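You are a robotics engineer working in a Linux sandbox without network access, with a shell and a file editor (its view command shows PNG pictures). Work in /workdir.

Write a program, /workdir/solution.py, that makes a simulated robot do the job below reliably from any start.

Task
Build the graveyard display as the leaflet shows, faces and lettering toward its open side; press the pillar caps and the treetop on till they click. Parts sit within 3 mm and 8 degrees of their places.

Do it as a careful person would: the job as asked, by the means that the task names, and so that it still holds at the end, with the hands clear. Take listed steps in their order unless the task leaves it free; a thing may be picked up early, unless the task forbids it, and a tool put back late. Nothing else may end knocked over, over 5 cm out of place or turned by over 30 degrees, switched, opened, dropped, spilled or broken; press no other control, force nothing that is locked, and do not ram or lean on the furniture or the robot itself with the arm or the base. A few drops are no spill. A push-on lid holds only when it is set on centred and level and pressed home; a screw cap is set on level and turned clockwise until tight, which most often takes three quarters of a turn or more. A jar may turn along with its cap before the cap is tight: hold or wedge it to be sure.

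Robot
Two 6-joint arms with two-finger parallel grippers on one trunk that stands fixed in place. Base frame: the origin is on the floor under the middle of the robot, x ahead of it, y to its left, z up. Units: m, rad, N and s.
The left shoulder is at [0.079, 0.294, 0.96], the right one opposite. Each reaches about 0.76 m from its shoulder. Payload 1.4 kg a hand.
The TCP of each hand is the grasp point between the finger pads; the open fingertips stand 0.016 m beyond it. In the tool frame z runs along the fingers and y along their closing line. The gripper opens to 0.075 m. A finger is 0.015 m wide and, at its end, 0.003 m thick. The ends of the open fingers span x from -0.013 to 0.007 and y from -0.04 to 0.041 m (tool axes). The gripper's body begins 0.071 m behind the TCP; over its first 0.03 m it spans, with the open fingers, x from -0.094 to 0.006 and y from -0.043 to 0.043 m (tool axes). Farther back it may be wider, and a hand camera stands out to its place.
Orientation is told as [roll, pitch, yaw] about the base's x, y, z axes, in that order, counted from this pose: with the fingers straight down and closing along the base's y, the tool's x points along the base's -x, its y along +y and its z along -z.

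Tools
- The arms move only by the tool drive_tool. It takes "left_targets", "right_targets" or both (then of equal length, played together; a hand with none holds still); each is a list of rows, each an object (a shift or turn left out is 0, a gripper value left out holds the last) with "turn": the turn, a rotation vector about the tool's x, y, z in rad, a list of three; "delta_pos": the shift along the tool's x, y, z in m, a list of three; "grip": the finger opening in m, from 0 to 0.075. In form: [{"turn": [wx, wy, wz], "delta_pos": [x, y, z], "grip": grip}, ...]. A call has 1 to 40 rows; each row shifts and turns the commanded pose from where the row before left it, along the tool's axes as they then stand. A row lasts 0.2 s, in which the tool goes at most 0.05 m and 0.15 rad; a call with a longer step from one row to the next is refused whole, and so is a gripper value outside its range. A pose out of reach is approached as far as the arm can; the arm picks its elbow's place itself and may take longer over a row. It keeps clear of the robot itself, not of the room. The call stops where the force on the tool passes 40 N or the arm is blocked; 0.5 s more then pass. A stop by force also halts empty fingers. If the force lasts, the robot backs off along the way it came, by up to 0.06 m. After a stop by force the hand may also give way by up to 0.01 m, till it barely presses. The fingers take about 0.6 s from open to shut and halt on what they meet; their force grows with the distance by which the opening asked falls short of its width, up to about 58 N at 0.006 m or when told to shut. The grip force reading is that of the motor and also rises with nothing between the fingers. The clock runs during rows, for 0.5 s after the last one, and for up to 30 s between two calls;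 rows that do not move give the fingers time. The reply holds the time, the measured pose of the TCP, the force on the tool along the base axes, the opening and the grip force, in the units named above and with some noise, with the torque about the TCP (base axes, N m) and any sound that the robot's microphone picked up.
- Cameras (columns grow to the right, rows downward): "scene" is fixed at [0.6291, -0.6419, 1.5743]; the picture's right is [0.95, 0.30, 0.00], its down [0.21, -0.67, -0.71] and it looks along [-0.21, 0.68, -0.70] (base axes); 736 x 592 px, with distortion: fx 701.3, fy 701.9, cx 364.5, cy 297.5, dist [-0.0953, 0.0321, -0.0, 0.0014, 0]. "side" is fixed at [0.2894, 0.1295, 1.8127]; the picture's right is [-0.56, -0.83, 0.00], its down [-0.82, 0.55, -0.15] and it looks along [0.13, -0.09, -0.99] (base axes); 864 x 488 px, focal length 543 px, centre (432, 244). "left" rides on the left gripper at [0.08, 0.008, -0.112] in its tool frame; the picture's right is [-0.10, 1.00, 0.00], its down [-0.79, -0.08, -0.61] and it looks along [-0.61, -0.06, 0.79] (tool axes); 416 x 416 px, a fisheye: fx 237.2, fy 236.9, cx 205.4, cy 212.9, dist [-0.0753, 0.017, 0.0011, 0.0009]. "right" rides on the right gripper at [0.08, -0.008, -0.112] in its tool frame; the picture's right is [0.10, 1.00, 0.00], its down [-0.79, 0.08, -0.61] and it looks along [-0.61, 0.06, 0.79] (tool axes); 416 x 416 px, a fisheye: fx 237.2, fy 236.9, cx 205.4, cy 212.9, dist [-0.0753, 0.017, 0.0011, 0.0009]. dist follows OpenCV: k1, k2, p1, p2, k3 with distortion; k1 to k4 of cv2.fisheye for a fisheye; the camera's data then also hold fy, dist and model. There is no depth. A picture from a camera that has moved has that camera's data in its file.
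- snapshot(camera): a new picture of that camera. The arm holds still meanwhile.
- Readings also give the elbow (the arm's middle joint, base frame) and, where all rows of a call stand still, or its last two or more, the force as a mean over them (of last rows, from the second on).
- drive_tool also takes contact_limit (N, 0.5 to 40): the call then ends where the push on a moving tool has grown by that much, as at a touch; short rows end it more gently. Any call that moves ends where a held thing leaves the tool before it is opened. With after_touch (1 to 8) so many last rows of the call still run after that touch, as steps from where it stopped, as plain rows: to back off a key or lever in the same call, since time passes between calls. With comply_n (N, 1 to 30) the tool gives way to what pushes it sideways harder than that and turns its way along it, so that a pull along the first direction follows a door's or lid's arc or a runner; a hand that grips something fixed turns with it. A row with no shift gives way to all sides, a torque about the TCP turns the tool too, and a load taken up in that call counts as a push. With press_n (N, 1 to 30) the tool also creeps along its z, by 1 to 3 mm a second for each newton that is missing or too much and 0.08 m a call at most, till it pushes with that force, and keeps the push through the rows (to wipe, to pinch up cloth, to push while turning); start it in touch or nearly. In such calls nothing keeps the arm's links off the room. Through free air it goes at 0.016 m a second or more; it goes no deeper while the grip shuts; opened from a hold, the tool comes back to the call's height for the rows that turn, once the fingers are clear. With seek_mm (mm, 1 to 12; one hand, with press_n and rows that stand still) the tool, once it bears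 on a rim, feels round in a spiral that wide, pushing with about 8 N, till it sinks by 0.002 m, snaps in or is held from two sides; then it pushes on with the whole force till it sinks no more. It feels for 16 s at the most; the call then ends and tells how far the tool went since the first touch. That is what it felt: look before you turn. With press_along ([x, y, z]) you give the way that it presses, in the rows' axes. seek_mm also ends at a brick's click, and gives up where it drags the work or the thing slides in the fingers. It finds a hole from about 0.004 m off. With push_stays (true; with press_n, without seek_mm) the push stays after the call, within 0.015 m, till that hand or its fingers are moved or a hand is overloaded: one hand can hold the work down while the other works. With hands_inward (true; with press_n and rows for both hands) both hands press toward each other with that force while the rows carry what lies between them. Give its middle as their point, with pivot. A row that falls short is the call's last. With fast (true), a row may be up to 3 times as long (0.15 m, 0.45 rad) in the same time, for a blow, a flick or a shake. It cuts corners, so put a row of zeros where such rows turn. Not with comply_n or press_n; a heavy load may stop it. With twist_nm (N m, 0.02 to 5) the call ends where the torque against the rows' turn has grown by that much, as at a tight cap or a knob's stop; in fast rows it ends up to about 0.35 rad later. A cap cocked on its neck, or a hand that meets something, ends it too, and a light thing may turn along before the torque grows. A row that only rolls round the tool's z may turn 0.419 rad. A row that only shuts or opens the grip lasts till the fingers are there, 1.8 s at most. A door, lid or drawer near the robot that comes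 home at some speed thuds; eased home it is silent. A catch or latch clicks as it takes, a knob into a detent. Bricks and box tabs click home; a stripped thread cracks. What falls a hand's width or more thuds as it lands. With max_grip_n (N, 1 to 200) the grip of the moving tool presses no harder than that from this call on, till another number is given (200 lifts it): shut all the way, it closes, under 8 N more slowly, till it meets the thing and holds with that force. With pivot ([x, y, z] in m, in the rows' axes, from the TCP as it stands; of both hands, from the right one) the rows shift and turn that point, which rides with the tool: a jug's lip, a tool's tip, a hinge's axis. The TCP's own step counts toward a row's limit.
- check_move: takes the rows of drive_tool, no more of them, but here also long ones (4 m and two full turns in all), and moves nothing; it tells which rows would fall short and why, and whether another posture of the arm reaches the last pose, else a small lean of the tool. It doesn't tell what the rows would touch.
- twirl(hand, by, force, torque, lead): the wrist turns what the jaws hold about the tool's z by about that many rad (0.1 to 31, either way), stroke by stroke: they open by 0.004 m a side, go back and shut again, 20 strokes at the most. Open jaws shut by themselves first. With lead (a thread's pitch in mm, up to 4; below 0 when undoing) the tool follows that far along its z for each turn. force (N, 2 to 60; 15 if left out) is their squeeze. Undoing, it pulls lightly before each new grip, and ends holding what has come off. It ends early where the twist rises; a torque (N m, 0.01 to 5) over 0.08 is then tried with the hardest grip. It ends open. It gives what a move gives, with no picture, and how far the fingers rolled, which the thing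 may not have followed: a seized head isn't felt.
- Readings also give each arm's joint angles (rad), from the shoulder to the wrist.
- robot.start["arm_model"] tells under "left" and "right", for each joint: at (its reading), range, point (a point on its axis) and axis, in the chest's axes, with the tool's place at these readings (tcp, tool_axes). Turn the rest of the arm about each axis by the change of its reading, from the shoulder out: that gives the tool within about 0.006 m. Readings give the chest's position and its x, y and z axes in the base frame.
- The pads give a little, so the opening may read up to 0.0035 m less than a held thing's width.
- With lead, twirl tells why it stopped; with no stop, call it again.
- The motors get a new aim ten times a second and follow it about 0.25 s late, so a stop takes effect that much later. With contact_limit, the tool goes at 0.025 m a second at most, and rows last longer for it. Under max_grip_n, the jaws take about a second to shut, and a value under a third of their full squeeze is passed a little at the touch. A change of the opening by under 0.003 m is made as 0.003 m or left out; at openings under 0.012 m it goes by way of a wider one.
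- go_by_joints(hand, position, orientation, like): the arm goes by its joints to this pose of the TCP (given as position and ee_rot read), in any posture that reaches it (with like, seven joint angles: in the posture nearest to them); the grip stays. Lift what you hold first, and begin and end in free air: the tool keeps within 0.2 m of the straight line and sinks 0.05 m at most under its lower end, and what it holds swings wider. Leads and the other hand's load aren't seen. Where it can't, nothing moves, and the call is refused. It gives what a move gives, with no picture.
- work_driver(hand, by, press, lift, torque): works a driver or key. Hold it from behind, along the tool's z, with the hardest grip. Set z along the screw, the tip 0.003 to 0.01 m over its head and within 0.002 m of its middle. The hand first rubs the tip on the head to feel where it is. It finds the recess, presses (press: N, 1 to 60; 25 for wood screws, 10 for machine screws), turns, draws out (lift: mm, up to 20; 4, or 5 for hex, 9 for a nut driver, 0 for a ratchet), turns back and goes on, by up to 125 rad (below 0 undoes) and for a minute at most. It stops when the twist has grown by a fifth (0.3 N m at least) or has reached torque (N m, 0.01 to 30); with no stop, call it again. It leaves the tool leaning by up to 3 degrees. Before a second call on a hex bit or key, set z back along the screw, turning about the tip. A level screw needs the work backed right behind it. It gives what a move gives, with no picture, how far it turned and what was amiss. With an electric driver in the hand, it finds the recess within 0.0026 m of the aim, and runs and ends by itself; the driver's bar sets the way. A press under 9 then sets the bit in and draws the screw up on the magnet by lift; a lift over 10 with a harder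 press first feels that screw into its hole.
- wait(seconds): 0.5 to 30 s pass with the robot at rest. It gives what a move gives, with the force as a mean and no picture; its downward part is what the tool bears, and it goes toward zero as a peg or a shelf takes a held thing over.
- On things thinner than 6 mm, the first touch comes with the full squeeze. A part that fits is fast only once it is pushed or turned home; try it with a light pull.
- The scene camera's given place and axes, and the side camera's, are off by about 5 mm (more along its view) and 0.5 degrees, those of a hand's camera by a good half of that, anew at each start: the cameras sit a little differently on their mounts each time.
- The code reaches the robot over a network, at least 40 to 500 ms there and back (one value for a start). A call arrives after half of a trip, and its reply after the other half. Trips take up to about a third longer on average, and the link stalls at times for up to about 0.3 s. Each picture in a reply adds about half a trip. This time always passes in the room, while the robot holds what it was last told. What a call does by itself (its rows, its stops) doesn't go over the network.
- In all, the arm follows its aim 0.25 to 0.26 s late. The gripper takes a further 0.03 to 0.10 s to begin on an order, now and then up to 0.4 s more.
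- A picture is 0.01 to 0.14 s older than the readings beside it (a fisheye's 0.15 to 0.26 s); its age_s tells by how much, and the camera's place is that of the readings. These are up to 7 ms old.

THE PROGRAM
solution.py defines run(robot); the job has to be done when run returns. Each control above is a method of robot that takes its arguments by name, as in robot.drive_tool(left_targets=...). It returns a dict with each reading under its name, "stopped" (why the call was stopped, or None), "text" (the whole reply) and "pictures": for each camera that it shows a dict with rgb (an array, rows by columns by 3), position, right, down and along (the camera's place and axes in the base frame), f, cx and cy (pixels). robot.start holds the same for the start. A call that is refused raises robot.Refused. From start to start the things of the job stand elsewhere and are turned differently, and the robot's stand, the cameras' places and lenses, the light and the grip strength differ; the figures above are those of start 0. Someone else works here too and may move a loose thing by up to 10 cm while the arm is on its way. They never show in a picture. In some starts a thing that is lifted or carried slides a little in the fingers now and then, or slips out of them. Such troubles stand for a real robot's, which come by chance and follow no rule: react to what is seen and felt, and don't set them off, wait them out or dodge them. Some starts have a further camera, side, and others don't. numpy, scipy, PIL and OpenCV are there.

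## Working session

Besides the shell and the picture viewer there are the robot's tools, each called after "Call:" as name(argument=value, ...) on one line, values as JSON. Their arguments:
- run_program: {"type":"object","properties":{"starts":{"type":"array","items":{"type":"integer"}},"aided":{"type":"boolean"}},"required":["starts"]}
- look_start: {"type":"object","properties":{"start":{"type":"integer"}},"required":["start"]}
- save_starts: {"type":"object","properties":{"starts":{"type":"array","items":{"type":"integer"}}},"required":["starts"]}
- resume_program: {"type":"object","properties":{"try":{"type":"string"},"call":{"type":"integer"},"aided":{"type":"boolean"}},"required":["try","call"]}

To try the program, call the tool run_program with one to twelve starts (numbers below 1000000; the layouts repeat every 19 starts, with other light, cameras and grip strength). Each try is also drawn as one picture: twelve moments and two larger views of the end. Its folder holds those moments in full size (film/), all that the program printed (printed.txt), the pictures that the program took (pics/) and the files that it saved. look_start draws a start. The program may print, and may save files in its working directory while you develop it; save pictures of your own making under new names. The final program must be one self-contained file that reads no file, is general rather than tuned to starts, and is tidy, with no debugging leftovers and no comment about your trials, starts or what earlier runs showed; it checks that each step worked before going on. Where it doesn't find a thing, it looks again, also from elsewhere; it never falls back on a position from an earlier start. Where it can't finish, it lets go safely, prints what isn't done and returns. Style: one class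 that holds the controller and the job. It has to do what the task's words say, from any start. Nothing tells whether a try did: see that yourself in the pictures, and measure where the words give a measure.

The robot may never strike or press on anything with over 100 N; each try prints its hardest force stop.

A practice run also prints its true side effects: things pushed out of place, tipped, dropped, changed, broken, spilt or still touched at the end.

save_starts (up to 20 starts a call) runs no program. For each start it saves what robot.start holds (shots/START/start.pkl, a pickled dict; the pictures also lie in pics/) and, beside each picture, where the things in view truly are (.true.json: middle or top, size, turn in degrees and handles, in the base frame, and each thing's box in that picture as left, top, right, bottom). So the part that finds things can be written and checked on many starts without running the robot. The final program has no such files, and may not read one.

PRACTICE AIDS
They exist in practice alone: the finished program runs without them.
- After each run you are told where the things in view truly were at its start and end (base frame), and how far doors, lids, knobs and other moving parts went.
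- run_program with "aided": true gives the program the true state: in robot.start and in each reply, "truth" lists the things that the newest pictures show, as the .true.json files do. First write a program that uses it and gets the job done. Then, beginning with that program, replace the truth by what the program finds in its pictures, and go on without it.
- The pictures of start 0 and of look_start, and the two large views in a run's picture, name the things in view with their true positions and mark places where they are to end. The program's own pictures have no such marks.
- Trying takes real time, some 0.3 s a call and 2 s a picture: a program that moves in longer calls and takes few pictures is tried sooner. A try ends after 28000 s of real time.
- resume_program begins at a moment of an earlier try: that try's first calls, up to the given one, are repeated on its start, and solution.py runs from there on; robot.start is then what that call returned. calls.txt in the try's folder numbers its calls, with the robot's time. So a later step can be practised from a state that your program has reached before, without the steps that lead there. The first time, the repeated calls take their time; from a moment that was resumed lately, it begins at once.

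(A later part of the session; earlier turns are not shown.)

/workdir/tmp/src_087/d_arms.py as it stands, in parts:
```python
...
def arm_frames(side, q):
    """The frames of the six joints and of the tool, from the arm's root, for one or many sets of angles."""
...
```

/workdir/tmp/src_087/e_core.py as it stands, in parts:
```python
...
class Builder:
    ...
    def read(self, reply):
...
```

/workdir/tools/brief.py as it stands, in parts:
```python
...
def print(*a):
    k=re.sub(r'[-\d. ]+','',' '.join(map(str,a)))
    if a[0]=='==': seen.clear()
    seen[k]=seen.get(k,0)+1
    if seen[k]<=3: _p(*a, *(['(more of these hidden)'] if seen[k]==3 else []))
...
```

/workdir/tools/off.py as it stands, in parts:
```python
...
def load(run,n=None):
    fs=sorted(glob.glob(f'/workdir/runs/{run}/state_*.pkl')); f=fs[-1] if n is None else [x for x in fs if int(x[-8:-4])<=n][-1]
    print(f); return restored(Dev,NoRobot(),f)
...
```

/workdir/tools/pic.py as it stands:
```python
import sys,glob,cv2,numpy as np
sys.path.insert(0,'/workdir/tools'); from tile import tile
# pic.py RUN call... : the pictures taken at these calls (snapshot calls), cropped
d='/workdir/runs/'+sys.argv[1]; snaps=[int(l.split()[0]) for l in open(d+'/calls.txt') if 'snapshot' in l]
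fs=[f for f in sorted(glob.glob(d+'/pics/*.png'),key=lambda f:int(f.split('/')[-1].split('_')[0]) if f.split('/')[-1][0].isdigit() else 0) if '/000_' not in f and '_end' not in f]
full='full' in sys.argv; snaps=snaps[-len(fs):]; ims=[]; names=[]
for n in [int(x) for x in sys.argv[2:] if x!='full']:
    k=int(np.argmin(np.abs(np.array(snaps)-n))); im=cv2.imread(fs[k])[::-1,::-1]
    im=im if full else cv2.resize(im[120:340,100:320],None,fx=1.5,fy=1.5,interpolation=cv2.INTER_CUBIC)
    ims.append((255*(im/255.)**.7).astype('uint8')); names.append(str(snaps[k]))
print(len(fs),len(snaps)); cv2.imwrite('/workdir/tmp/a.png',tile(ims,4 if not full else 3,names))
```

```bash
cd /workdir; grep -nE "PLAN|TROUBLE|PLACED|GAP|FOUND|AUDIT|DRAG|Not done|built|END" runs/087_start1054/printed.txt | sed -n '/pillar/,$p' | tail -130 | cut -c1-190
```

```text
236:267 PLAN t714 cpu74 headstone [554.0 256.7] left cost 11.2 to [490.5 -239.2] tilts 30 60 w30 z34 lean False
257:292 PLAN t796 cpu79 headstone [489.6 -241.2] right cost 4.9 to headstone tilts 10 10 w10 z28 lean False
275:316 PLACED headstone [0.1 -0.0 0.0 -0.1 -0.0 0.4] True
276:316 PLAN t845 cpu82 doll [567.9 -255.9] right cost 1.0 to doll tilts 20 20 w22 z16 lean False
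293:339 PLACED doll [0.0 0.1 0.1 -0.3 -0.1 -0.7] True
300:341 PLAN t897 cpu84 ghost [438.6 -188.1] right cost 1.0 to ghost tilts 30 30 w22 z20 lean False
316:361 PLACED ghost [-0.0 0.0 0.1 -0.5 -0.4 -0.6] True
317:361 PLAN t937 cpu87 trunk [648.6 -252.4] right cost 1.4 to trunk tilts 40 40 w14 z54 lean False
319:363 TROUBLE there is no room for the hand
321:364 PLAN t945 cpu87 trunk [646.7 -253.2] right cost 1.9 to trunk tilts 36 50 w14 z54 lean False
323:366 TROUBLE there is no room for the hand
330:374 FOUND trunk [648.6 -252.4 744.0] up [0.0 0.0 1.0] yaw -90 [1504.8 2525.7 2145.2] 
331:374 PLAN t971 cpu89 trunk [648.6 -252.4] right cost 1.8 to trunk tilts 30 30 w14 z40 lean False
347:394 PLACED trunk [0.0 0.0 0.1 -0.7 0.3 -0.1] True
391:403 PLACED trunk [0.5 0.7 -0.8 -0.8 -1.2 -0.1] True 4 4
392:403 PLACED ghost [-0.1 -0.2 0.4 -0.9 -0.4 1.6] True 4 4
393:403 PLACED doll [0.0 0.3 0.1 0.4 -0.1 -1.5] True 4 4
394:403 PLACED headstone [0.3 0.8 -0.3 -0.1 0.2 -1.0] True 4 4
395:403 PLACED cross [0.3 0.2 0.4 -0.6 0.7 0.4] True 4 4
396:403 PLACED mound [0.1 0.2 -0.3 -2.5 -0.7 -0.6] True 4 4
397:403 PLACED orange pumpkin [-0.9 0.2 0.4 1.7 0.0 -0.2] True 4 4
398:403 PLACED yellow pumpkin [0.2 0.1 0.7 0.7 -0.5 0.0] True 4 4
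399:403 PLAN t1044 cpu97 back left pillar [441.9 204.9] left cost 0.9 to back left pillar tilts 20 20 w18 z49 lean False
416:426 PLACED back left pillar [0.1 0.1 0.1 -0.5 -0.5 0.1] True
417:426 PLAN t1088 cpu99 back right pillar [490.2 221.4] left cost 2.8 to back right pillar tilts 40 40 w18 z49 lean False
438:458 PLACED back right pillar [0.2 0.1 0.2 -0.8 -0.6 0.0] True
439:458 PLAN t1153 cpu102 front left pillar [533.4 178.8] left cost 0.6 to front left pillar tilts 10 10 w18 z37 lean False
455:478 PLACED front left pillar [-0.1 0.1 0.1 -0.1 0.3 0.2] True
456:478 PLAN t1189 cpu105 front right pillar [803.9 231.0] left cost 8.7 to [440.3 -239.0] tilts 70 70 w25 z53 lean True
464:495 PLAN t1233 cpu109 front right pillar [441.4 -239.8] right cost 0.5 to front right pillar tilts 10 10 w18 z37 lean False
481:519 PLACED front right pillar [0.1 -0.0 0.0 -0.5 0.7 0.2] True
482:519 PLAN t1282 cpu110 back fence [609.3 200.4] left cost 3.0 to back fence tilts 41 40 w4 z39 lean True
509:547 PLACED back fence [0.2 0.6 -0.0 1.5 -0.5 -0.4] True
510:547 PLAN t1343 cpu116 left fence [685.7 200.0] left cost 7.8 to left fence tilts 32 20 w4 z39 lean True
548:584 PLACED left fence [0.1 0.4 -0.0 0.8 -0.3 -0.6] True
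549:584 PLAN t1418 cpu123 right fence [647.4 200.2] left cost 4.6 to right fence tilts 35 30 w4 z39 lean True
585:619 PLACED right fence [0.7 -0.1 -0.1 1.0 0.5 0.1] True
653:628 PLACED right fence [1.3 -0.4 -0.8 0.0 0.0 0.0] True 4 4
654:628 PLACED left fence [0.0 0.0 -1.4 0.0 -2.7 0.0] True 4 4
655:628 PLACED back fence [-0.1 -0.4 -0.6 -0.7 0.0 -0.1] True 4 4
656:628 PLACED front right pillar [0.0 -0.2 -0.1 -0.4 0.1 0.1] True 4 4
657:628 PLACED front left pillar [-1.0 0.3 0.3 0.2 -0.5 -0.1] True 4 4
658:628 PLACED back right pillar [1.4 0.2 -0.4 0.3 0.2 1.8] True 3 3
659:628 PLACED back left pillar [0.3 0.8 -0.1 -0.6 -0.4 -0.2] True 2 2
660:628 PLACED trunk [0.5 0.9 -0.4 0.6 0.7 -0.1] True 4 4
661:628 PLACED ghost [-0.1 -0.2 0.4 -1.0 -0.1 1.8] True 4 4
662:628 PLACED doll [0.0 0.6 0.1 0.9 0.3 -2.3] True 4 4
663:628 PLACED headstone [0.6 1.3 -0.3 -0.1 0.2 -0.9] True 4 4
664:628 PLACED cross [0.5 0.9 0.6 1.2 0.6 1.9] True 4 4
665:628 PLACED mound [-0.3 0.2 0.2 -2.5 -0.7 0.2] True 4 4
666:628 PLACED orange pumpkin [-1.1 0.4 0.5 3.1 0.6 -0.2] True 4 4
667:628 PLACED yellow pumpkin [0.2 0.4 0.9 0.2 -1.1 0.0] True 3 3
668:628 PLAN t1529 cpu140 back left cap [442.1 252.4] left cost 3.7 to back left cap tilts 20 20 w23 z7 lean False
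692:655 PLACED back left cap [0.3 1.7 0.2 -0.3 0.1 -0.1] True
693:655 PLAN t1587 cpu150 back right cap [476.9 154.0] right cost 9.8 to [440.5 -238.8] tilts 34 34 w23 z7 lean False
702:674 PLAN t1643 cpu174 back right cap [440.8 -236.6] right cost 4.5 to back right cap tilts 23 23 w23 z7 lean False
727:702 PLACED back right cap [0.9 0.7 0.0 0.0 0.0 0.5] False
729:703 TROUBLE the arm did not get through
732:704 TROUBLE the arm did not get through
735:705 TROUBLE the arm did not get through
738:706 TROUBLE the arm did not get through
741:707 TROUBLE the arm did not get through
744:708 TROUBLE the arm did not get through
747:709 TROUBLE the arm did not get through
750:710 TROUBLE the arm did not get through
753:711 TROUBLE the arm did not get through
756:712 TROUBLE the arm did not get through
759:713 TROUBLE the arm did not get through
762:714 TROUBLE the arm did not get through
765:715 TROUBLE the arm did not get through
768:716 TROUBLE the arm did not get through
771:717 TROUBLE the arm did not get through
774:718 TROUBLE the arm did not get through
777:719 TROUBLE the arm did not get through
780:720 TROUBLE the arm did not get through
783:721 TROUBLE the arm did not get through
786:722 TROUBLE the arm did not get through
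789:723 TROUBLE the arm did not get through
792:724 TROUBLE the arm did not get through
795:725 TROUBLE the arm did not get through
798:726 TROUBLE the arm did not get through
801:727 TROUBLE the arm did not get through
804:728 TROUBLE the arm did not get through
807:729 TROUBLE the arm did not get through
873:738 PLACED back right cap [0.9 0.7 0.0 0.0 0.0 0.5] True 0 4
874:738 PLACED back left cap [-0.5 1.8 0.9 -1.7 -0.9 -0.1] True 4 4
875:738 PLACED right fence [0.0 0.3 0.0 0.2 0.7 0.4] True 4 4
876:738 PLACED left fence [-0.2 -0.0 -0.6 0.3 -0.0 0.9] True 4 4
877:738 PLACED back fence [0.0 -0.8 -1.5 0.0 0.0 0.0] True 2 2
878:738 PLACED front right pillar [0.0 0.5 0.7 -0.4 -0.1 0.5] True 3 3
879:738 PLACED front left pillar [-1.0 0.7 0.6 -0.3 0.5 0.0] True 4 4
880:738 PLACED back right pillar [1.5 0.6 -0.3 0.6 -0.0 0.6] True 0 1
881:738 PLACED back left pillar [0.3 1.8 1.6 0.5 -0.6 1.0] True 4 4
882:738 PLACED trunk [-0.2 1.1 -0.4 -0.2 -0.5 -0.1] True 4 4
883:738 PLACED ghost [-0.5 0.1 0.6 -1.2 -0.9 3.9] True 4 4
884:738 PLACED doll [-0.3 1.1 -0.4 0.9 0.6 -1.6] True 4 4
885:738 PLACED headstone [-0.4 1.3 0.2 0.1 0.4 -0.9] True 2 2
886:738 PLACED cross [-0.2 1.4 1.2 1.6 1.1 1.6] True 3 3
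887:738 PLACED mound [-0.9 0.5 0.9 -3.9 0.1 0.0] True 4 4
888:738 PLACED orange pumpkin [-1.7 1.4 0.5 4.3 1.1 -0.2] True 4 4
889:738 PLACED yellow pumpkin [-0.2 0.7 0.9 -0.7 0.2 0.0] True 3 3
890:738 PLAN t1858 cpu190 front left cap [484.6 272.5] left cost 1.3 to front left cap tilts 0 0 w23 z7 lean False
914:767 PLACED front left cap [0.0 0.3 0.2 -0.3 0.2 -0.3] True
915:767 PLAN t1920 cpu191 front right cap [539.9 219.6] left cost 3.0 to front right cap tilts 0 0 w23 z7 lean False
937:793 PLACED front right cap [0.1 0.7 0.2 0.2 -0.1 0.3] True
938:793 PLAN t1971 cpu196 treetop [463.6 -129.7] right cost 9.3 to treetop tilts 28 60 w17 z6 lean False
959:818 PLACED treetop [-0.7 1.7 2.4 1.2 -1.1 14.3] True
970:830 PLACED treetop [0.2 0.3 0.0 0.3 -1.0 8.4] True
1043:839 PLACED treetop [0.3 0.8 0.3 1.4 -2.1 9.1] True 4 4
1044:839 PLACED front right cap [0.1 0.7 0.9 0.2 0.0 0.3] True 2 2
1045:839 PLACED front left cap [0.4 0.3 0.4 -1.0 -2.1 -0.3] True 2 2
1046:839 PLACED back right cap [0.9 1.6 -1.2 -1.0 0.3 0.5] True 1 4
1047:839 PLACED back left cap [-0.4 1.8 1.2 -1.0 -2.0 -0.1] True 4 4
1048:839 PLACED right fence [-0.4 0.3 -1.7 -0.0 1.4 -0.6] True 4 4
1049:839 PLACED left fence [0.5 0.2 -1.3 -0.0 -1.0 0.2] True 4 4
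1050:839 PLACED back fence [-1.1 0.6 2.4 1.2 1.0 0.3] False 3 3
1051:839 PLACED front right pillar [-0.1 0.5 0.1 -0.6 1.6 0.5] True 2 2
1052:839 PLACED front left pillar [-0.6 0.6 0.6 0.6 -0.6 -1.4] True 2 2
1053:839 PLACED back right pillar [0.2 0.6 -0.3 3.5 0.1 -4.5] True 1 2
1054:839 PLACED back left pillar [0.3 1.8 1.8 1.1 -0.4 2.1] True 1 1
1055:839 PLACED trunk [-0.1 1.3 0.9 2.5 -0.6 -0.3] True 4 4
1056:839 PLACED ghost [-0.4 0.1 0.5 -0.6 -0.1 2.8] True 4 4
1057:839 PLACED doll [-0.5 1.1 -0.1 1.3 0.7 -2.2] True 3 3
1058:839 PLACED headstone [-0.2 1.4 0.4 1.3 0.7 -0.7] True 3 3
1059:839 PLACED cross [0.5 1.2 2.0 1.6 0.2 1.1] True 4 4
1060:839 PLACED mound [-0.9 0.7 0.7 -2.1 0.5 0.0] True 4 4
1061:839 PLACED orange pumpkin [-1.7 1.0 0.6 4.3 1.1 -0.2] True 4 4
1062:839 PLACED yellow pumpkin [-0.2 0.7 0.9 -0.7 0.2 0.0] True 2 2
1063:The graveyard display is built.
1064:840 END t 2102.5 cpu 211 real 2117 mem 254
```

```bash
cd /workdir; sed -n 702,735p runs/087_start1054/printed.txt | cut -c1-220; sed -n 803,815p runs/087_start1054/printed.txt | cut -c1-200; sed -n 692,706p runs/087_start1054/calls.txt; python tools/pic.py 087_start1054 676 681 684 687 702 731 full; grep -n "did not get through" -B6 runs/087_start1017/printed.txt | cut -c1-200
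```

```text
674 PLAN t1643 cpu174 back right cap [440.8 -236.6] right cost 4.5 to back right cap tilts 23 23 w23 z7 lean False
676   cap q0.06 s0.3 b0.90 
678   landed [1.6 2.6 0.9 0.4 -0.3 0.7] [-1.0 -0.1 0.7]
681   landed [-0.5 1.6 0.7 0.5 -0.1 0.8] [-0.9 -1.2 0.7]
682   grip 21.7 of 23.4, 59.0 N
684   cap q0.15 s0.6 b1.00  held [4.7 -0.0 19.7]
686   plinth q0.24 s2.7 b0.38 
686   cap q0.15 s0.4 b1.00  held [4.6 -0.0 19.7]
686   pillar q0.16 s2.2 b0.63 
688   hover [-1.2 2.1 8.8] aside [0.0 0.0] F -0.13
689   plinth q0.25 s1.6 b0.35 
689   cap q0.15 s0.6 b1.00  held [4.5 -0.0 19.7]
689   pillar q0.18 s1.7 b0.66 
691   hover [0.3 0.2 1.5] aside [0.0 0.0] F 0.5
692   try [0.0 -0.5 -4.8] aside [0.0 0.0] F -0.8
693   press 6 [-1.2 0.1 -1.2] [2.0 0.7 6.7] None 0
694   press 10 [-2.3 -0.1 -2.4] [2.0 1.2 10.8] None 0
695   press 14 [-2.9 -0.6 -3.6] [-0.4 0.0 12.8] None 0
696   press 18 [-3.0 -0.5 -4.6] [-0.7 -0.4 17.7] None 0
697   press 22 [-4.4 -1.4 -7.0] [-0.8 -0.8 21.3] None 0
698   ! None ['heard: snap']
698   press 26 [-5.9 -2.4 -10.6] [-1.9 -0.6 25.8] None 1
700   ! None ['heard: thud']
701   lag [20.1 5.0 -125.5 -167.0 335.4 -1.3] s4631
702   cap none 
702 PLACED back right cap [0.9 0.7 0.0 0.0 0.0 0.5] False
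703   lag [-27.4 -18.0 -130.3 -165.4 349.4 -8.1] s4536
703 TROUBLE the arm did not get through
Setback: the arm did not get through.
704   lag [-26.0 -15.2 -127.5 -159.0 338.9 -3.9] s618
704 TROUBLE the arm did not get through
Setback: the arm did not get through.
705   lag [-26.8 -13.8 -117.4 -151.2 341.2 -3.6] s579
705 TROUBLE the arm did not get through
728   lag [-4.3 -1.5 -28.5 -32.8 89.1 -1.9] s36
728 TROUBLE the arm did not get through
Setback: the arm did not get through.
729   lag [-4.3 -4.2 -31.5 -44.4 67.7 -2.6] s38
729 TROUBLE the arm did not get through
Setback: the arm did not get through.
731   plinth q0.37 s4.0 b0.39 
731   rack q0.20 s4.6 b0.42 
731   opinion yellow pumpkin q0.24 s1.9 b0.75 [-0.8 0.5 nan 3.2 2.8 nan]
731   opinion orange pumpkin q0.47 s2.4 b0.75 [-1.2 nan 1.5 3.1 -2.6 nan]
731   opinion mound q0.61 s2.3 b0.14 [-1.3 nan 1.3 -4.4 1.2 -0.2]
731   opinion cross q0.17 s2.4 b0.25 [-2.1 nan 1.2 1.2 -0.2 0.5]
731   opinion headstone q0.15 s2.0 b0.51 [-2.1 nan 0.6 0.2 0.3 -1.5]
692 1700.8 s drive_tool
693 1702.7 s drive_tool
694 1704.5 s drive_tool
695 1706.4 s drive_tool
696 1708.2 s drive_tool
697 1710.1 s drive_tool
698 1711.9 s drive_tool
699 1714.9 s drive_tool
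700 1715.9 s drive_tool
701 1718.8 s drive_tool
702 1719.1 s snapshot
703 1724.5 s drive_tool
704 1729.2 s drive_tool
705 1733.6 s drive_tool
706 1737.6 s drive_tool
215 215
22-16   rack q0.42 s1.4 b0.12 
23-16   stand q0.22 s0.9 b0.44 
24-18   plinth q0.15 s2.0 b0.81 
25-18   rack q0.73 s1.6 b0.02 
26-18   stand q0.17 s1.3 b0.29 
27-21   plinth q0.12 s5.2 b0.55 
28:22 TROUBLE the arm did not get through
29:Setback: the arm did not get through.
```

View /workdir/tmp/a.png

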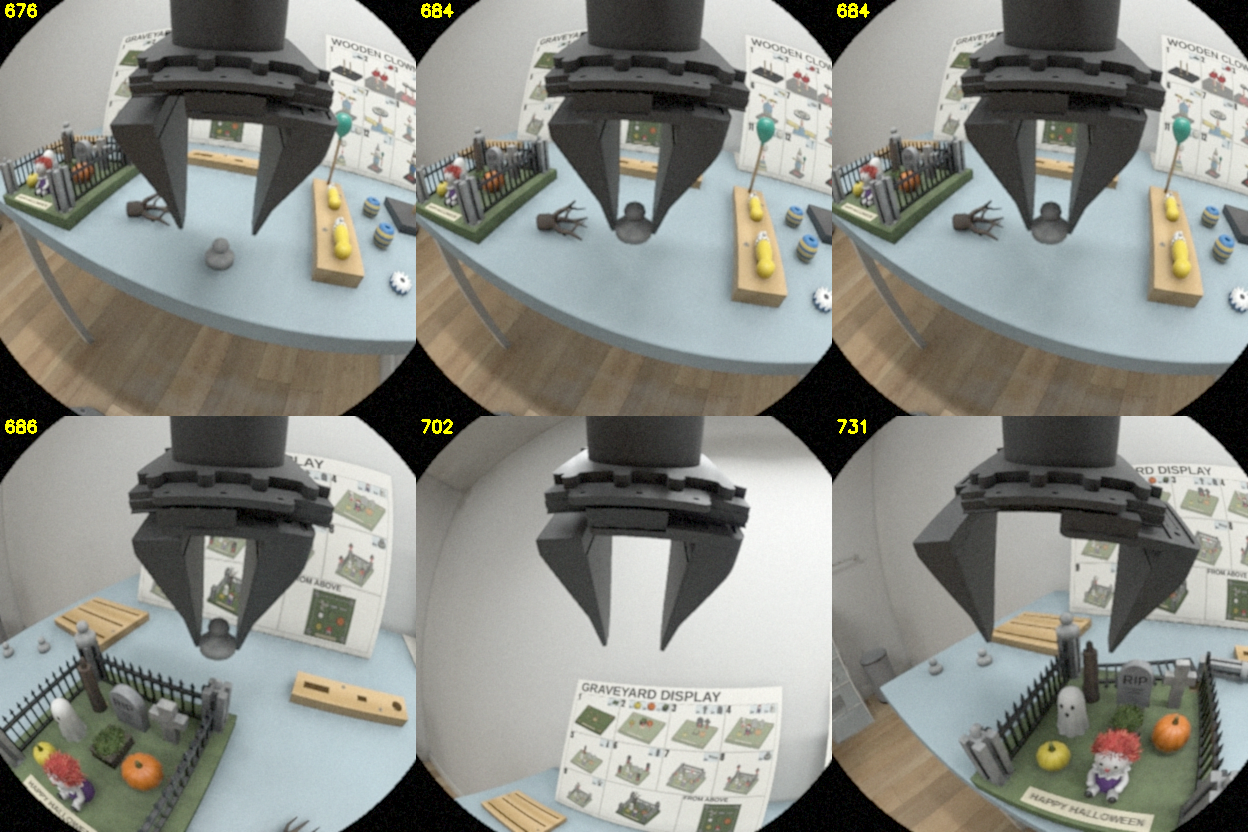

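```bash
cd /workdir; cat > tmp/t304.py <<'E'
exec(open('/workdir/tools/off.py').read())
import pickle
np.set_printoptions(precision=3,suppress=True,linewidth=200)
def moves(run):
    f=open(f'/workdir/runs/{run}/moves.pkl','rb'); out=[]
    while True:
        try: out.append(pickle.load(f))
        except EOFError: return out
if __name__=='__main__':
  for m in moves(sys.argv[1]):
    if int(sys.argv[2])<=m['n']<=int(sys.argv[3]):
        P=lambda q:arm_frames(m['side'],q)[6,:3,3]*1e3
        print(m['n'],'a0',m['a0'],P(m['a0']).round(),'c0',m['c0'],P(m['c0']).round()); print('    a1',m['a1'],P(m['a1']).round(),'sent',m['sent'][-1],P(m['sent'][-1]).round(), len(m['sent']))
E
python tmp/t304.py 087_start1054 691 704; python tmp/t304.py 087_start1017 20 24; ls runs/087_start1054 | head -30; cat runs/087_start1054/calls.txt | sed -n 645,654p
```

```text
691 a0 [0.478 1.011 0.892 0.804 1.637 0.101] [ 497.  250. -119.] c0 [0.479 0.982 0.916 0.778 1.648 0.095] [ 500.  250. -110.]
    a1 [0.462 1.061 0.835 0.84  1.602 0.12 ] [ 498.  248. -130.] sent [0.453 1.078 0.832 0.842 1.59  0.131] [ 497.  245. -139.] 9
692 a0 [0.462 1.061 0.835 0.84  1.602 0.12 ] [ 498.  248. -130.] c0 [0.453 1.078 0.832 0.842 1.59  0.131] [ 497.  245. -139.]
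    a1 [0.461 1.062 0.857 0.816 1.602 0.124] [ 498.  247. -137.] sent [0.453 1.082 0.866 0.799 1.59  0.131] [ 498.  245. -150.] 5
701 a0 [0.464 0.82  0.969 0.647 1.611 0.112] [527. 262. -26.] c0 [0.462 1.108 0.801 0.875 1.599 0.117] [ 493.  246. -147.]
    a1 [0.483 0.299 1.369 0.392 1.628 0.117] [479. 246. 136.] sent [0.474 0.651 1.096 0.687 1.623 0.123] [495. 250.  15.] 10
703 a0 [0.485 0.296 1.376 0.385 1.631 0.117] [479. 247. 137.] c0 [0.474 0.651 1.096 0.686 1.623 0.123] [495. 250.  15.]
    a1 [0.531 0.632 1.233 0.521 1.516 1.107] [473. 334.  13.] sent [0.523 0.933 1.085 0.764 1.476 1.126] [ 444.  320. -122.] 21
704 a0 [0.531 0.632 1.233 0.521 1.516 1.107] [473. 334.  13.] c0 [0.523 0.931 1.082 0.763 1.477 1.126] [ 445.  320. -120.]
    a1 [0.757 0.523 1.521 0.033 1.929 0.105] [458. 358.  20.] sent [0.743 0.767 1.428 0.275 1.856 0.182] [ 431.  343. -116.] 19
20 a0 [-0.597 -0.086  1.894  1.115  1.426 -0.583] [ 220. -150.   19.] c0 [-0.602 -0.092  1.895  1.106  1.42  -0.59 ] [ 221. -151.   21.]
    a1 [ 0.726 -0.033  1.875  0.876  1.691  0.269] [248. 209.  19.] sent [ 0.728 -0.029  1.87   0.865  1.694  0.27 ] [250. 211.  20.] 31
22 a0 [ 0.725 -0.036  1.879  0.873  1.692  0.267] [248. 208.  19.] c0 [ 0.728 -0.026  1.868  0.864  1.697  0.272] [251. 212.  20.]
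    a1 [ 0.129  0.842  1.155  0.763  1.071 -1.669] [549. 113. -93.] sent [ 0.128  0.857  1.148  0.763  1.063 -1.673] [549. 114. -98.] 24
23 a0 [ 0.129  0.842  1.155  0.763  1.071 -1.669] [549. 113. -93.] c0 [ 0.127  0.858  1.144  0.764  1.063 -1.673] [550. 113. -98.]
    a1 [-0.601 -0.086  1.899  1.085  1.427 -0.571] [ 225. -154.   19.] sent [-0.604 -0.102  1.906  1.096  1.434 -0.562] [ 220. -152.   20.] 23
24 a0 [-0.599 -0.085  1.898  1.129  1.422 -0.56 ] [216. 146.  18.] c0 [-0.602 -0.091  1.898  1.143  1.417 -0.567] [214. 144.  19.]
    a1 [ 0.717 -0.038  1.874  0.901  1.681  0.286] [ 244. -204.   20.] sent [ 0.72  -0.03   1.868  0.89   1.685  0.289] [ 247. -208.   19.] 31
calls.txt
film
film.png
lenses.pkl
moves.pkl
pics
printed.txt
sized_0117.pkl
sized_0117_treetop.png
sized_0241.pkl
sized_0241_headstone.png
sized_0265.pkl
sized_0265_headstone.png
sized_0289.pkl
sized_0289_headstone.png
solution.py
state_0000.pkl
state_0036.pkl
state_0049.pkl
state_0063.pkl
state_0081.pkl
state_0095.pkl
state_0110.pkl
state_0117.pkl
state_0127.pkl
state_0148.pkl
state_0172.pkl
state_0193.pkl
state_0217.pkl
state_0227.pkl
645 1571.1 s drive_tool
646 1573.0 s drive_tool
647 1574.8 s drive_tool
648 1576.6 s drive_tool
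649 1578.5 s drive_tool
650 1580.3 s drive_tool
651 1582.1 s drive_tool
652 1583.9 s drive_tool
653 1585.2 s drive_tool
654 1587.4 s drive_tool
```

```bash
cd /workdir; for f in 14 18 22 26 30 34; do echo -n "$f: "; cat runs/0[4-8]*/printed.txt | grep -cE "press $f .* 1$"; done; grep -E -A2 "press (26|30|34) " runs/0[5-8]*/printed.txt | grep -E "press|lag|TROUBLE|!" | sed 's/.printed.txt//; s/runs.//' | cut -c1-150 | tail -90
```

```text
14: 131
18: 168
22: 125
26: 94
30: 45
34: 0
068_start323-554   ! None ['heard: snap']
068_start323:554   press 30 [-1.1 2.4 -5.6] [-0.0 0.8 28.4] None 1
069_start324:439   press 26 [-3.6 -0.8 -8.5] [0.6 1.1 26.5] None 1
069_start324:489   press 26 [-0.4 -1.1 -4.7] [0.6 -0.0 24.0] None 1
069_start325:501   press 26 [-0.1 0.8 -4.7] [0.4 0.2 23.7] None 1
069_start326:500   press 26 [0.6 0.3 -6.4] [-0.0 0.2 25.2] None 1
069_start327:514   press 26 [-0.6 0.7 -3.7] [0.6 -0.0 26.2] None 1
069_start327:542   press 26 [-0.5 1.6 -4.2] [0.2 0.2 25.3] None 1
069_start328:593   press 26 [0.0 0.9 -5.2] [-0.0 0.1 24.6] None 1
069_start328:619   press 26 [-3.9 2.3 -8.4] [-1.7 1.6 25.5] None 0
069_start328-620   ! None ['heard: snap']
069_start328:620   press 30 [-5.1 3.4 -14.6] [-2.1 1.5 28.3] None 1
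069_start329:591   press 26 [-3.8 2.0 -5.3] [-1.3 0.6 25.7] None 1
069_start329:664   press 26 [-1.2 -1.6 -5.8] [-0.6 -0.9 25.1] None 1
069_start330:770   press 26 [-5.1 -1.5 -8.3] [-0.5 -0.9 25.9] None 1
069_start334:525   press 26 [-2.9 -1.5 -9.5] [-1.2 -1.1 26.1] None 1
069_start335:457   press 26 [-2.9 1.8 -9.7] [-0.7 1.2 26.3] None 0
069_start335-458   ! None ['heard: snap']
069_start335:458   press 30 [-4.3 3.0 -15.5] [0.0 1.0 28.6] None 1
072_start2:685   press 26 [-2.3 -0.1 -9.8] [-0.6 0.1 25.6] None 1
072_start2:736   press 26 [-0.3 0.4 -5.0] [1.2 0.3 25.6] None 0
072_start2-737   ! None ['heard: snap']
072_start2:737   press 30 [-0.9 0.7 -7.6] [0.1 0.5 28.3] None 1
072_start5:1037   press 26 [-0.9 -0.7 -4.1] [-1.4 -0.5 25.5] None 1
072_start8:773   press 26 [-2.4 -2.0 -8.1] [-0.4 -0.5 24.7] None 1
073_start15:738   press 26 [-0.9 1.7 -7.0] [-0.4 0.9 25.4] None 1
073_start16:1317   press 26 [-3.3 0.3 -6.1] [-0.1 -0.1 25.8] None 1
073_start16:1382   press 26 [0.2 0.4 -3.2] [0.5 -0.1 24.6] None 1
073_start16:1432   press 26 [-0.4 1.6 -4.5] [-0.4 1.2 25.1] None 1
073_start17:932   press 26 [-3.0 0.6 -10.2] [-1.1 0.2 25.3] None 1
073_start17:970   press 26 [-0.3 0.1 -3.9] [-0.2 0.1 24.6] None 0
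073_start17-971   ! None ['heard: snap']
073_start17:971   press 30 [-1.7 0.6 -6.3] [0.4 0.6 27.5] None 1
073_start19:794   press 26 [-1.6 -2.3 -8.9] [1.0 0.2 25.9] None 1
073_start20:806   press 26 [-2.8 -1.1 -8.1] [-2.3 -1.3 25.4] None 0
073_start20-807   ! stopped in row 5 (right hand): the arm was blocked; the commanded pose is now the measured one ['heard: snap', 'stopped in row 5 (
073_start20:807   press 30 [1.3 -1.1 -2.4] [-3.4 -0.8 28.4] stopped in row 5 (right hand): the arm was blocked; the commanded pose is now the measured
073_start20:834   press 26 [-0.5 1.1 -6.0] [1.0 0.5 27.4] None 1
073_start21:926   press 26 [-4.8 1.1 -10.9] [-1.1 0.0 26.5] None 1
073_start21:1023   press 26 [-0.0 0.8 -5.7] [-0.6 0.8 24.8] None 1
073_start28:876   press 26 [0.0 0.2 -1.2] [-1.2 -0.2 26.9] stopped in row 5 (right hand): the arm was blocked; the commanded pose is now the measured 
073_start28:950   press 26 [-1.4 2.3 -7.7] [-1.1 1.0 25.4] None 1
073_start29:735   press 26 [-4.4 2.5 -7.6] [-1.0 0.5 25.9] None 0
073_start29-736   ! stopped in row 4 (left hand): the arm was blocked; the commanded pose is now the measured one ['heard: snap', 'stopped in row 4 (l
073_start29:736   press 30 [1.0 0.5 -2.0] [-0.3 -0.2 4.3] stopped in row 4 (left hand): the arm was blocked; the commanded pose is now the measured on
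073_start40:730   press 26 [-2.5 -0.1 -7.2] [-1.4 0.1 25.5] None 0
073_start40-731   ! None ['heard: snap']
073_start40:731   press 30 [-4.5 0.1 -13.3] [-1.4 0.1 27.8] None 1
073_start40:759   press 26 [-2.0 1.4 -9.0] [-0.2 0.5 25.3] None 1
087_start1009:478   press 26 [1.0 0.2 -1.9] [-1.9 1.4 25.7] stopped in row 5 (left hand): the arm was blocked; the commanded pose is now the measured 
087_start1009:527   press 26 [-1.2 2.0 -7.7] [0.8 -0.1 25.8] None 1
087_start1013:735   press 26 [-3.7 1.4 -6.3] [-1.6 0.3 26.1] None 1
087_start1013:764   press 26 [-4.3 3.2 -6.8] [-1.6 0.5 26.0] None 1
087_start1013-767   lag [1.2 -1.0 11.5 -7.7 -19.6 -0.5] s35
087_start1014:978   press 26 [-3.4 2.4 -9.1] [-1.4 1.3 27.5] None 1
087_start1014:1007   press 26 [0.6 -0.5 -3.7] [-3.2 -2.0 26.0] stopped in row 5 (right hand): the arm was blocked; the commanded pose is now the measu
087_start1014:1068   press 26 [-1.9 -0.7 -5.4] [-1.2 -0.5 25.6] None 0
087_start1014-1069   ! None ['heard: snap']
087_start1014:1069   press 30 [-4.1 -0.8 -11.6] [-0.2 -0.5 28.7] None 1
087_start1016:701   press 26 [-1.7 1.1 -6.0] [-0.1 0.5 25.5] None 1
087_start1017:634   press 26 [-4.3 1.3 -11.1] [-1.4 0.4 26.4] None 1
087_start1017:660   press 26 [-3.2 -1.0 -14.6] [-0.1 0.3 25.6] None 1
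087_start1020:899   press 26 [-1.2 1.8 -5.5] [0.8 -0.2 26.6] None 0
087_start1020-900   ! None ['heard: snap']
087_start1020:900   press 30 [-1.2 0.9 -7.2] [-0.0 0.7 28.7] None 1
087_start1021:544   press 26 [-0.6 0.9 -3.2] [-0.1 0.5 25.1] None 0
087_start1021-545   ! None ['heard: snap']
087_start1021:545   press 30 [-1.9 1.9 -5.5] [0.1 1.0 28.8] None 1
087_start1033:742   press 26 [-3.1 2.2 -8.4] [-1.3 1.0 25.3] None 1
087_start1033:799   press 26 [-0.3 -0.0 -4.0] [-0.8 -0.5 24.8] None 1
087_start1035:592   press 26 [-5.4 1.6 -8.8] [-2.3 0.1 25.3] None 1
087_start1035:652   press 26 [0.6 -0.9 -1.9] [-2.2 -0.8 25.8] stopped in row 5 (right hand): the arm was blocked; the commanded pose is now the measur
087_start1035:717   press 26 [-1.3 2.5 -7.4] [-1.4 1.2 26.0] None 0
087_start1035-718   ! stopped in row 5 (left hand): the arm was blocked; the commanded pose is now the measured one ['heard: snap', 'stopped in row 5 
087_start1035:718   press 30 [-0.8 -1.7 -1.7] [1.6 -1.4 2.1] stopped in row 5 (left hand): the arm was blocked; the commanded pose is now the measured
087_start1052:839   press 26 [-1.0 0.3 -4.5] [-0.8 -0.4 25.5] None 0
087_start1052-840   ! None ['heard: snap']
087_start1052:840   press 30 [-3.1 -0.5 -7.4] [0.5 0.4 29.8] None 1
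087_start1054:650   press 26 [-4.7 1.1 -8.1] [-1.4 0.5 25.6] None 0
087_start1054-651   ! stopped in row 5 (left hand): the arm was blocked; the commanded pose is now the measured one ['heard: snap', 'stopped in row 5 
087_start1054:651   press 30 [1.0 -1.2 -1.8] [-1.0 -0.8 29.4] stopped in row 5 (left hand): the arm was blocked; the commanded pose is now the measure
087_start1054:698   press 26 [-5.9 -2.4 -10.6] [-1.9 -0.6 25.8] None 1
087_start1054-700   ! None ['heard: thud']
087_start1054-701   lag [20.1 5.0 -125.5 -167.0 335.4 -1.3] s4631
087_start1054:763   press 26 [-1.6 1.6 -5.3] [1.0 -0.1 25.1] None 1
087_start1071:771   press 26 [-3.1 0.5 -7.0] [-1.6 0.4 26.2] None 0
087_start1071-772   ! stopped in row 5 (left hand): the arm was blocked; the commanded pose is now the measured one ['heard: snap', 'stopped in row 5 
087_start1071:772   press 30 [0.4 0.6 -2.2] [-0.1 -1.0 28.8] stopped in row 5 (left hand): the arm was blocked; the commanded pose is now the measured
087_start1071:798   press 26 [1.4 0.7 -2.5] [-0.5 -0.7 25.9] stopped in row 5 (right hand): the arm was blocked; the commanded pose is now the measure
087_start1071:825   press 26 [0.4 0.9 -1.7] [-2.4 -0.8 3.2] stopped in row 4 (right hand): the arm was blocked; the commanded pose is now the measured
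```

```bash
cd /workdir; cat > solution.py <<'E'
def run(robot):
    def tell(r): print([l for l in r['text'].split('\n') if not l.startswith(('left','chest'))], r.get('stopped'))
    tell(robot.start)
    tell(robot.wait(seconds=0.5))
    tell(robot.drive_tool(right_targets=[{}]))
    tell(robot.wait(seconds=1))
E
```

```text
(no output)
```

Call:
resume_program(try="087_start1054", call=698)

```text
start 1054: the program ran to its end; ended at 1717 s after 3 calls; force stops 0; side effects: yard cap is still touched; picture: runs/088_start1054/film.png
truly, at the start (base frame, m): display plinth middle [0.615, 0.004, 0.753], turned -85.0 degrees; stone pillar middle [0.442, 0.208, 0.772], turned 154.0 degrees; stone pillar middle [0.534, 0.183, 0.772], turned 24.0 degrees; stone pillar middle [0.804, 0.235, 0.772], turned 28.0 degrees; stone pillar middle [0.491, 0.225, 0.772], turned -103.0 degrees; fence panel middle [0.685, 0.205, 0.766], turned -90.0 degrees; fence panel middle [0.647, 0.205, 0.766], turned -90.0 degrees; fence panel middle [0.609, 0.205, 0.766], turned -90.0 degrees; headstone middle [0.492, 0.065, 0.767], turned -175.0 degrees; stone cross middle [0.65, -0.191, 0.773], turned -90.0 degrees; tree trunk middle [0.65, -0.245, 0.78], turned -90.0 degrees; moss mound middle [0.531, -0.196, 0.753], turned -41.0 degrees; orange model pumpkin middle [0.438, -0.261, 0.755], turned -95.0 degrees; yellow model pumpkin middle [0.439, -0.032, 0.752], turned -13.0 degrees; model ghost middle [0.493, -0.012, 0.76], turned 170.0 degrees; tiny doll middle [0.569, -0.251, 0.762], turned -30.0 degrees
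truly, at the end (base frame, m): display plinth middle [0.487, 0.011, 0.753], turned -84.0 degrees; stone pillar middle [0.548, 0.086, 0.776], turned -174.0 degrees; stone pillar middle [0.412, 0.071, 0.776], turned 6.0 degrees; stone pillar middle [0.427, -0.064, 0.776], turned 6.0 degrees; stone pillar middle [0.562, -0.049, 0.776], turned -84.0 degrees; fence panel middle [0.479, 0.079, 0.778], turned 6.0 degrees; fence panel middle [0.494, -0.057, 0.778], turned 6.0 degrees; fence panel middle [0.555, 0.018, 0.778], turned -84.0 degrees; headstone middle [0.525, 0.011, 0.771], turned -84.0 degrees; stone cross middle [0.529, -0.027, 0.773], turned -83.0 degrees; tree trunk middle [0.519, 0.05, 0.779], turned -81.0 degrees; moss mound middle [0.492, 0.007, 0.757], turned 96.0 degrees; orange model pumpkin middle [0.486, -0.03, 0.771], turned -32.0 degrees; yellow model pumpkin middle [0.441, 0.042, 0.768], turned 162.0 degrees; model ghost middle [0.481, 0.049, 0.776], turned -81.0 degrees; tiny doll middle [0.44, 0.0, 0.778], turned -86.0 degrees
['t: 1711.9', 'right_position: [0.5536, -0.0538, 0.8131]', 'right_ee_rot: [0.017, -0.363, 0.335]', 'right_ft_force: [-2.1, -0.7, 26.1]', 'right_mean force: [-1.73, -0.26, 26.0]', 'right_ft_torque: [0.05, -0.07, 0.0]', 'right_finger_gap: 0.0217', 'right_grip_force: 58.8', 'right_joint angles: [0.461, 1.108, 0.0, 0.799, 0.873, 1.599, 0.117]', 'right_elbow: [0.2889, -0.1859, 1.0781]', "right joints allow a turn about the tool's z of: [1.92, -2.269]", 'heard: snap', 'stops so far: 1'] None
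['t: 1713.8', 'right_position: [0.5588, -0.0508, 0.8222]', 'right_ee_rot: [0.021, -0.391, 0.334]', 'right_ft_force: [0.4, 1.2, 2.6]', 'right_mean force: [0.29, 0.28, 3.09]', 'right_ft_torque: [0.03, -0.01, -0.02]', 'right_finger_gap: 0.0217', 'right_grip_force: 58.9', 'right_joint angles: [0.463, 1.1, 0.0, 0.787, 0.866, 1.599, 0.119]', 'right_elbow: [0.2881, -0.1859, 1.0801]', 'stops so far: 1'] None
['t: 1714.8', 'right_position: [0.5588, -0.0509, 0.8222]', 'right_ee_rot: [0.021, -0.391, 0.334]', 'right_ft_force: [1.3, 0.4, 1.9]', 'right_mean force: [0.97, 0.52, 2.45]', 'right_ft_torque: [-0.01, -0.01, 0.02]', 'right_finger_gap: 0.0217', 'right_grip_force: 58.7', 'right_joint angles: [0.463, 1.1, 0.0, 0.787, 0.866, 1.599, 0.119]', 'right_elbow: [0.2881, -0.1859, 1.0801]', "right joints allow a turn about the tool's z of: [1.92, -2.094]", 'stops so far: 1'] None
['t: 1716.6', 'right_position: [0.5588, -0.0509, 0.8222]', 'right_ee_rot: [0.021, -0.389, 0.334]', 'right_ft_force: [1.0, 1.1, 3.1]', 'right_mean force: [0.58, 0.55, 2.51]', 'right_ft_torque: [0.0, 0.0, -0.01]', 'right_finger_gap: 0.0217', 'right_grip_force: 59.0', 'right_joint angles: [0.463, 1.1, 0.0, 0.787, 0.866, 1.599, 0.119]', 'right_elbow: [0.2881, -0.1859, 1.0801]', 'stops so far: 1'] None
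```

Call:
resume_program(try="087_start1054", call=699)

```text
start 1054: the program ran to its end; ended at 1719 s after 3 calls; force stops 0; side effects: yard cap is still touched; picture: runs/089_start1054/film.png
truly, at the start (base frame, m): display plinth middle [0.615, 0.004, 0.753], turned -85.0 degrees; stone pillar middle [0.442, 0.208, 0.772], turned 154.0 degrees; stone pillar middle [0.534, 0.183, 0.772], turned 24.0 degrees; stone pillar middle [0.804, 0.235, 0.772], turned 28.0 degrees; stone pillar middle [0.491, 0.225, 0.772], turned -103.0 degrees; fence panel middle [0.685, 0.205, 0.766], turned -90.0 degrees; fence panel middle [0.647, 0.205, 0.766], turned -90.0 degrees; fence panel middle [0.609, 0.205, 0.766], turned -90.0 degrees; headstone middle [0.492, 0.065, 0.767], turned -175.0 degrees; stone cross middle [0.65, -0.191, 0.773], turned -90.0 degrees; tree trunk middle [0.65, -0.245, 0.78], turned -90.0 degrees; moss mound middle [0.531, -0.196, 0.753], turned -41.0 degrees; orange model pumpkin middle [0.438, -0.261, 0.755], turned -95.0 degrees; yellow model pumpkin middle [0.439, -0.032, 0.752], turned -13.0 degrees; model ghost middle [0.493, -0.012, 0.76], turned 170.0 degrees; tiny doll middle [0.569, -0.251, 0.762], turned -30.0 degrees
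truly, at the end (base frame, m): display plinth middle [0.489, 0.012, 0.753], turned -83.0 degrees; stone pillar middle [0.548, 0.088, 0.776], turned -172.0 degrees; stone pillar middle [0.413, 0.071, 0.776], turned 7.0 degrees; stone pillar middle [0.43, -0.064, 0.776], turned 7.0 degrees; stone pillar middle [0.603, -0.032, 0.892], turned -83.0 degrees; fence panel middle [0.479, 0.079, 0.778], turned 8.0 degrees; fence panel middle [0.498, -0.056, 0.778], turned 7.0 degrees; fence panel middle [0.575, 0.028, 0.813], turned -64.0 degrees; headstone middle [0.527, 0.013, 0.771], turned -83.0 degrees; stone cross middle [0.532, -0.025, 0.773], turned -82.0 degrees; tree trunk middle [0.52, 0.053, 0.779], turned -79.0 degrees; moss mound middle [0.494, 0.009, 0.757], turned 98.0 degrees; orange model pumpkin middle [0.489, -0.029, 0.771], turned -31.0 degrees; yellow model pumpkin middle [0.443, 0.043, 0.768], turned 163.0 degrees; model ghost middle [0.482, 0.05, 0.776], turned -80.0 degrees; tiny doll middle [0.442, 0.001, 0.778], turned -85.0 degrees
['t: 1714.9', 'right_position: [0.5875, -0.038, 0.9347]', 'right_ee_rot: [0.056, -0.709, 0.316]', 'right_ft_force: [1.3, 0.4, -0.1]', 'right_mean force: [2.16, 1.14, 0.12]', 'right_ft_torque: [0.0, 0.02, 0.01]', 'right_finger_gap: 0.0217', 'right_grip_force: 58.8', 'right_joint angles: [0.464, 0.822, 0.0, 0.967, 0.644, 1.611, 0.112]', 'right_elbow: [0.2509, -0.2049, 1.1401]', "right joints allow a turn about the tool's z of: [1.92, -2.094]", 'stops so far: 1'] None
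['t: 1716.2', 'right_position: [0.5874, -0.0379, 0.9347]', 'right_ee_rot: [0.056, -0.709, 0.316]', 'right_ft_force: [2.0, 0.0, 0.9]', 'right_mean force: [1.82, 0.57, -0.24]', 'right_ft_torque: [-0.02, 0.06, 0.03]', 'right_finger_gap: 0.0217', 'right_grip_force: 58.9', 'right_joint angles: [0.464, 0.822, 0.0, 0.967, 0.644, 1.611, 0.112]', 'right_elbow: [0.2509, -0.2049, 1.1401]', 'stops so far: 1'] None
['t: 1717.2', 'right_position: [0.5874, -0.0379, 0.9348]', 'right_ee_rot: [0.056, -0.709, 0.316]', 'right_ft_force: [2.3, 1.1, 0.0]', 'right_mean force: [1.86, 0.8, -0.28]', 'right_ft_torque: [0.0, 0.01, -0.01]', 'right_finger_gap: 0.0217', 'right_grip_force: 59.3', 'right_joint angles: [0.464, 0.82, 0.0, 0.967, 0.644, 1.611, 0.112]', 'right_elbow: [0.2509, -0.2049, 1.1401]', "right joints allow a turn about the tool's z of: [1.92, -2.094]", 'stops so far: 1'] None
['t: 1719.1', 'right_position: [0.5873, -0.0378, 0.9349]', 'right_ee_rot: [0.056, -0.709, 0.316]', 'right_ft_force: [2.2, 0.2, 0.3]', 'right_mean force: [1.8, 0.65, -0.09]', 'right_ft_torque: [-0.03, 0.02, 0.01]', 'right_finger_gap: 0.0217', 'right_grip_force: 59.0', 'right_joint angles: [0.464, 0.82, 0.0, 0.967, 0.644, 1.611, 0.112]', 'right_elbow: [0.2508, -0.2038, 1.14]', 'stops so far: 1'] None
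```

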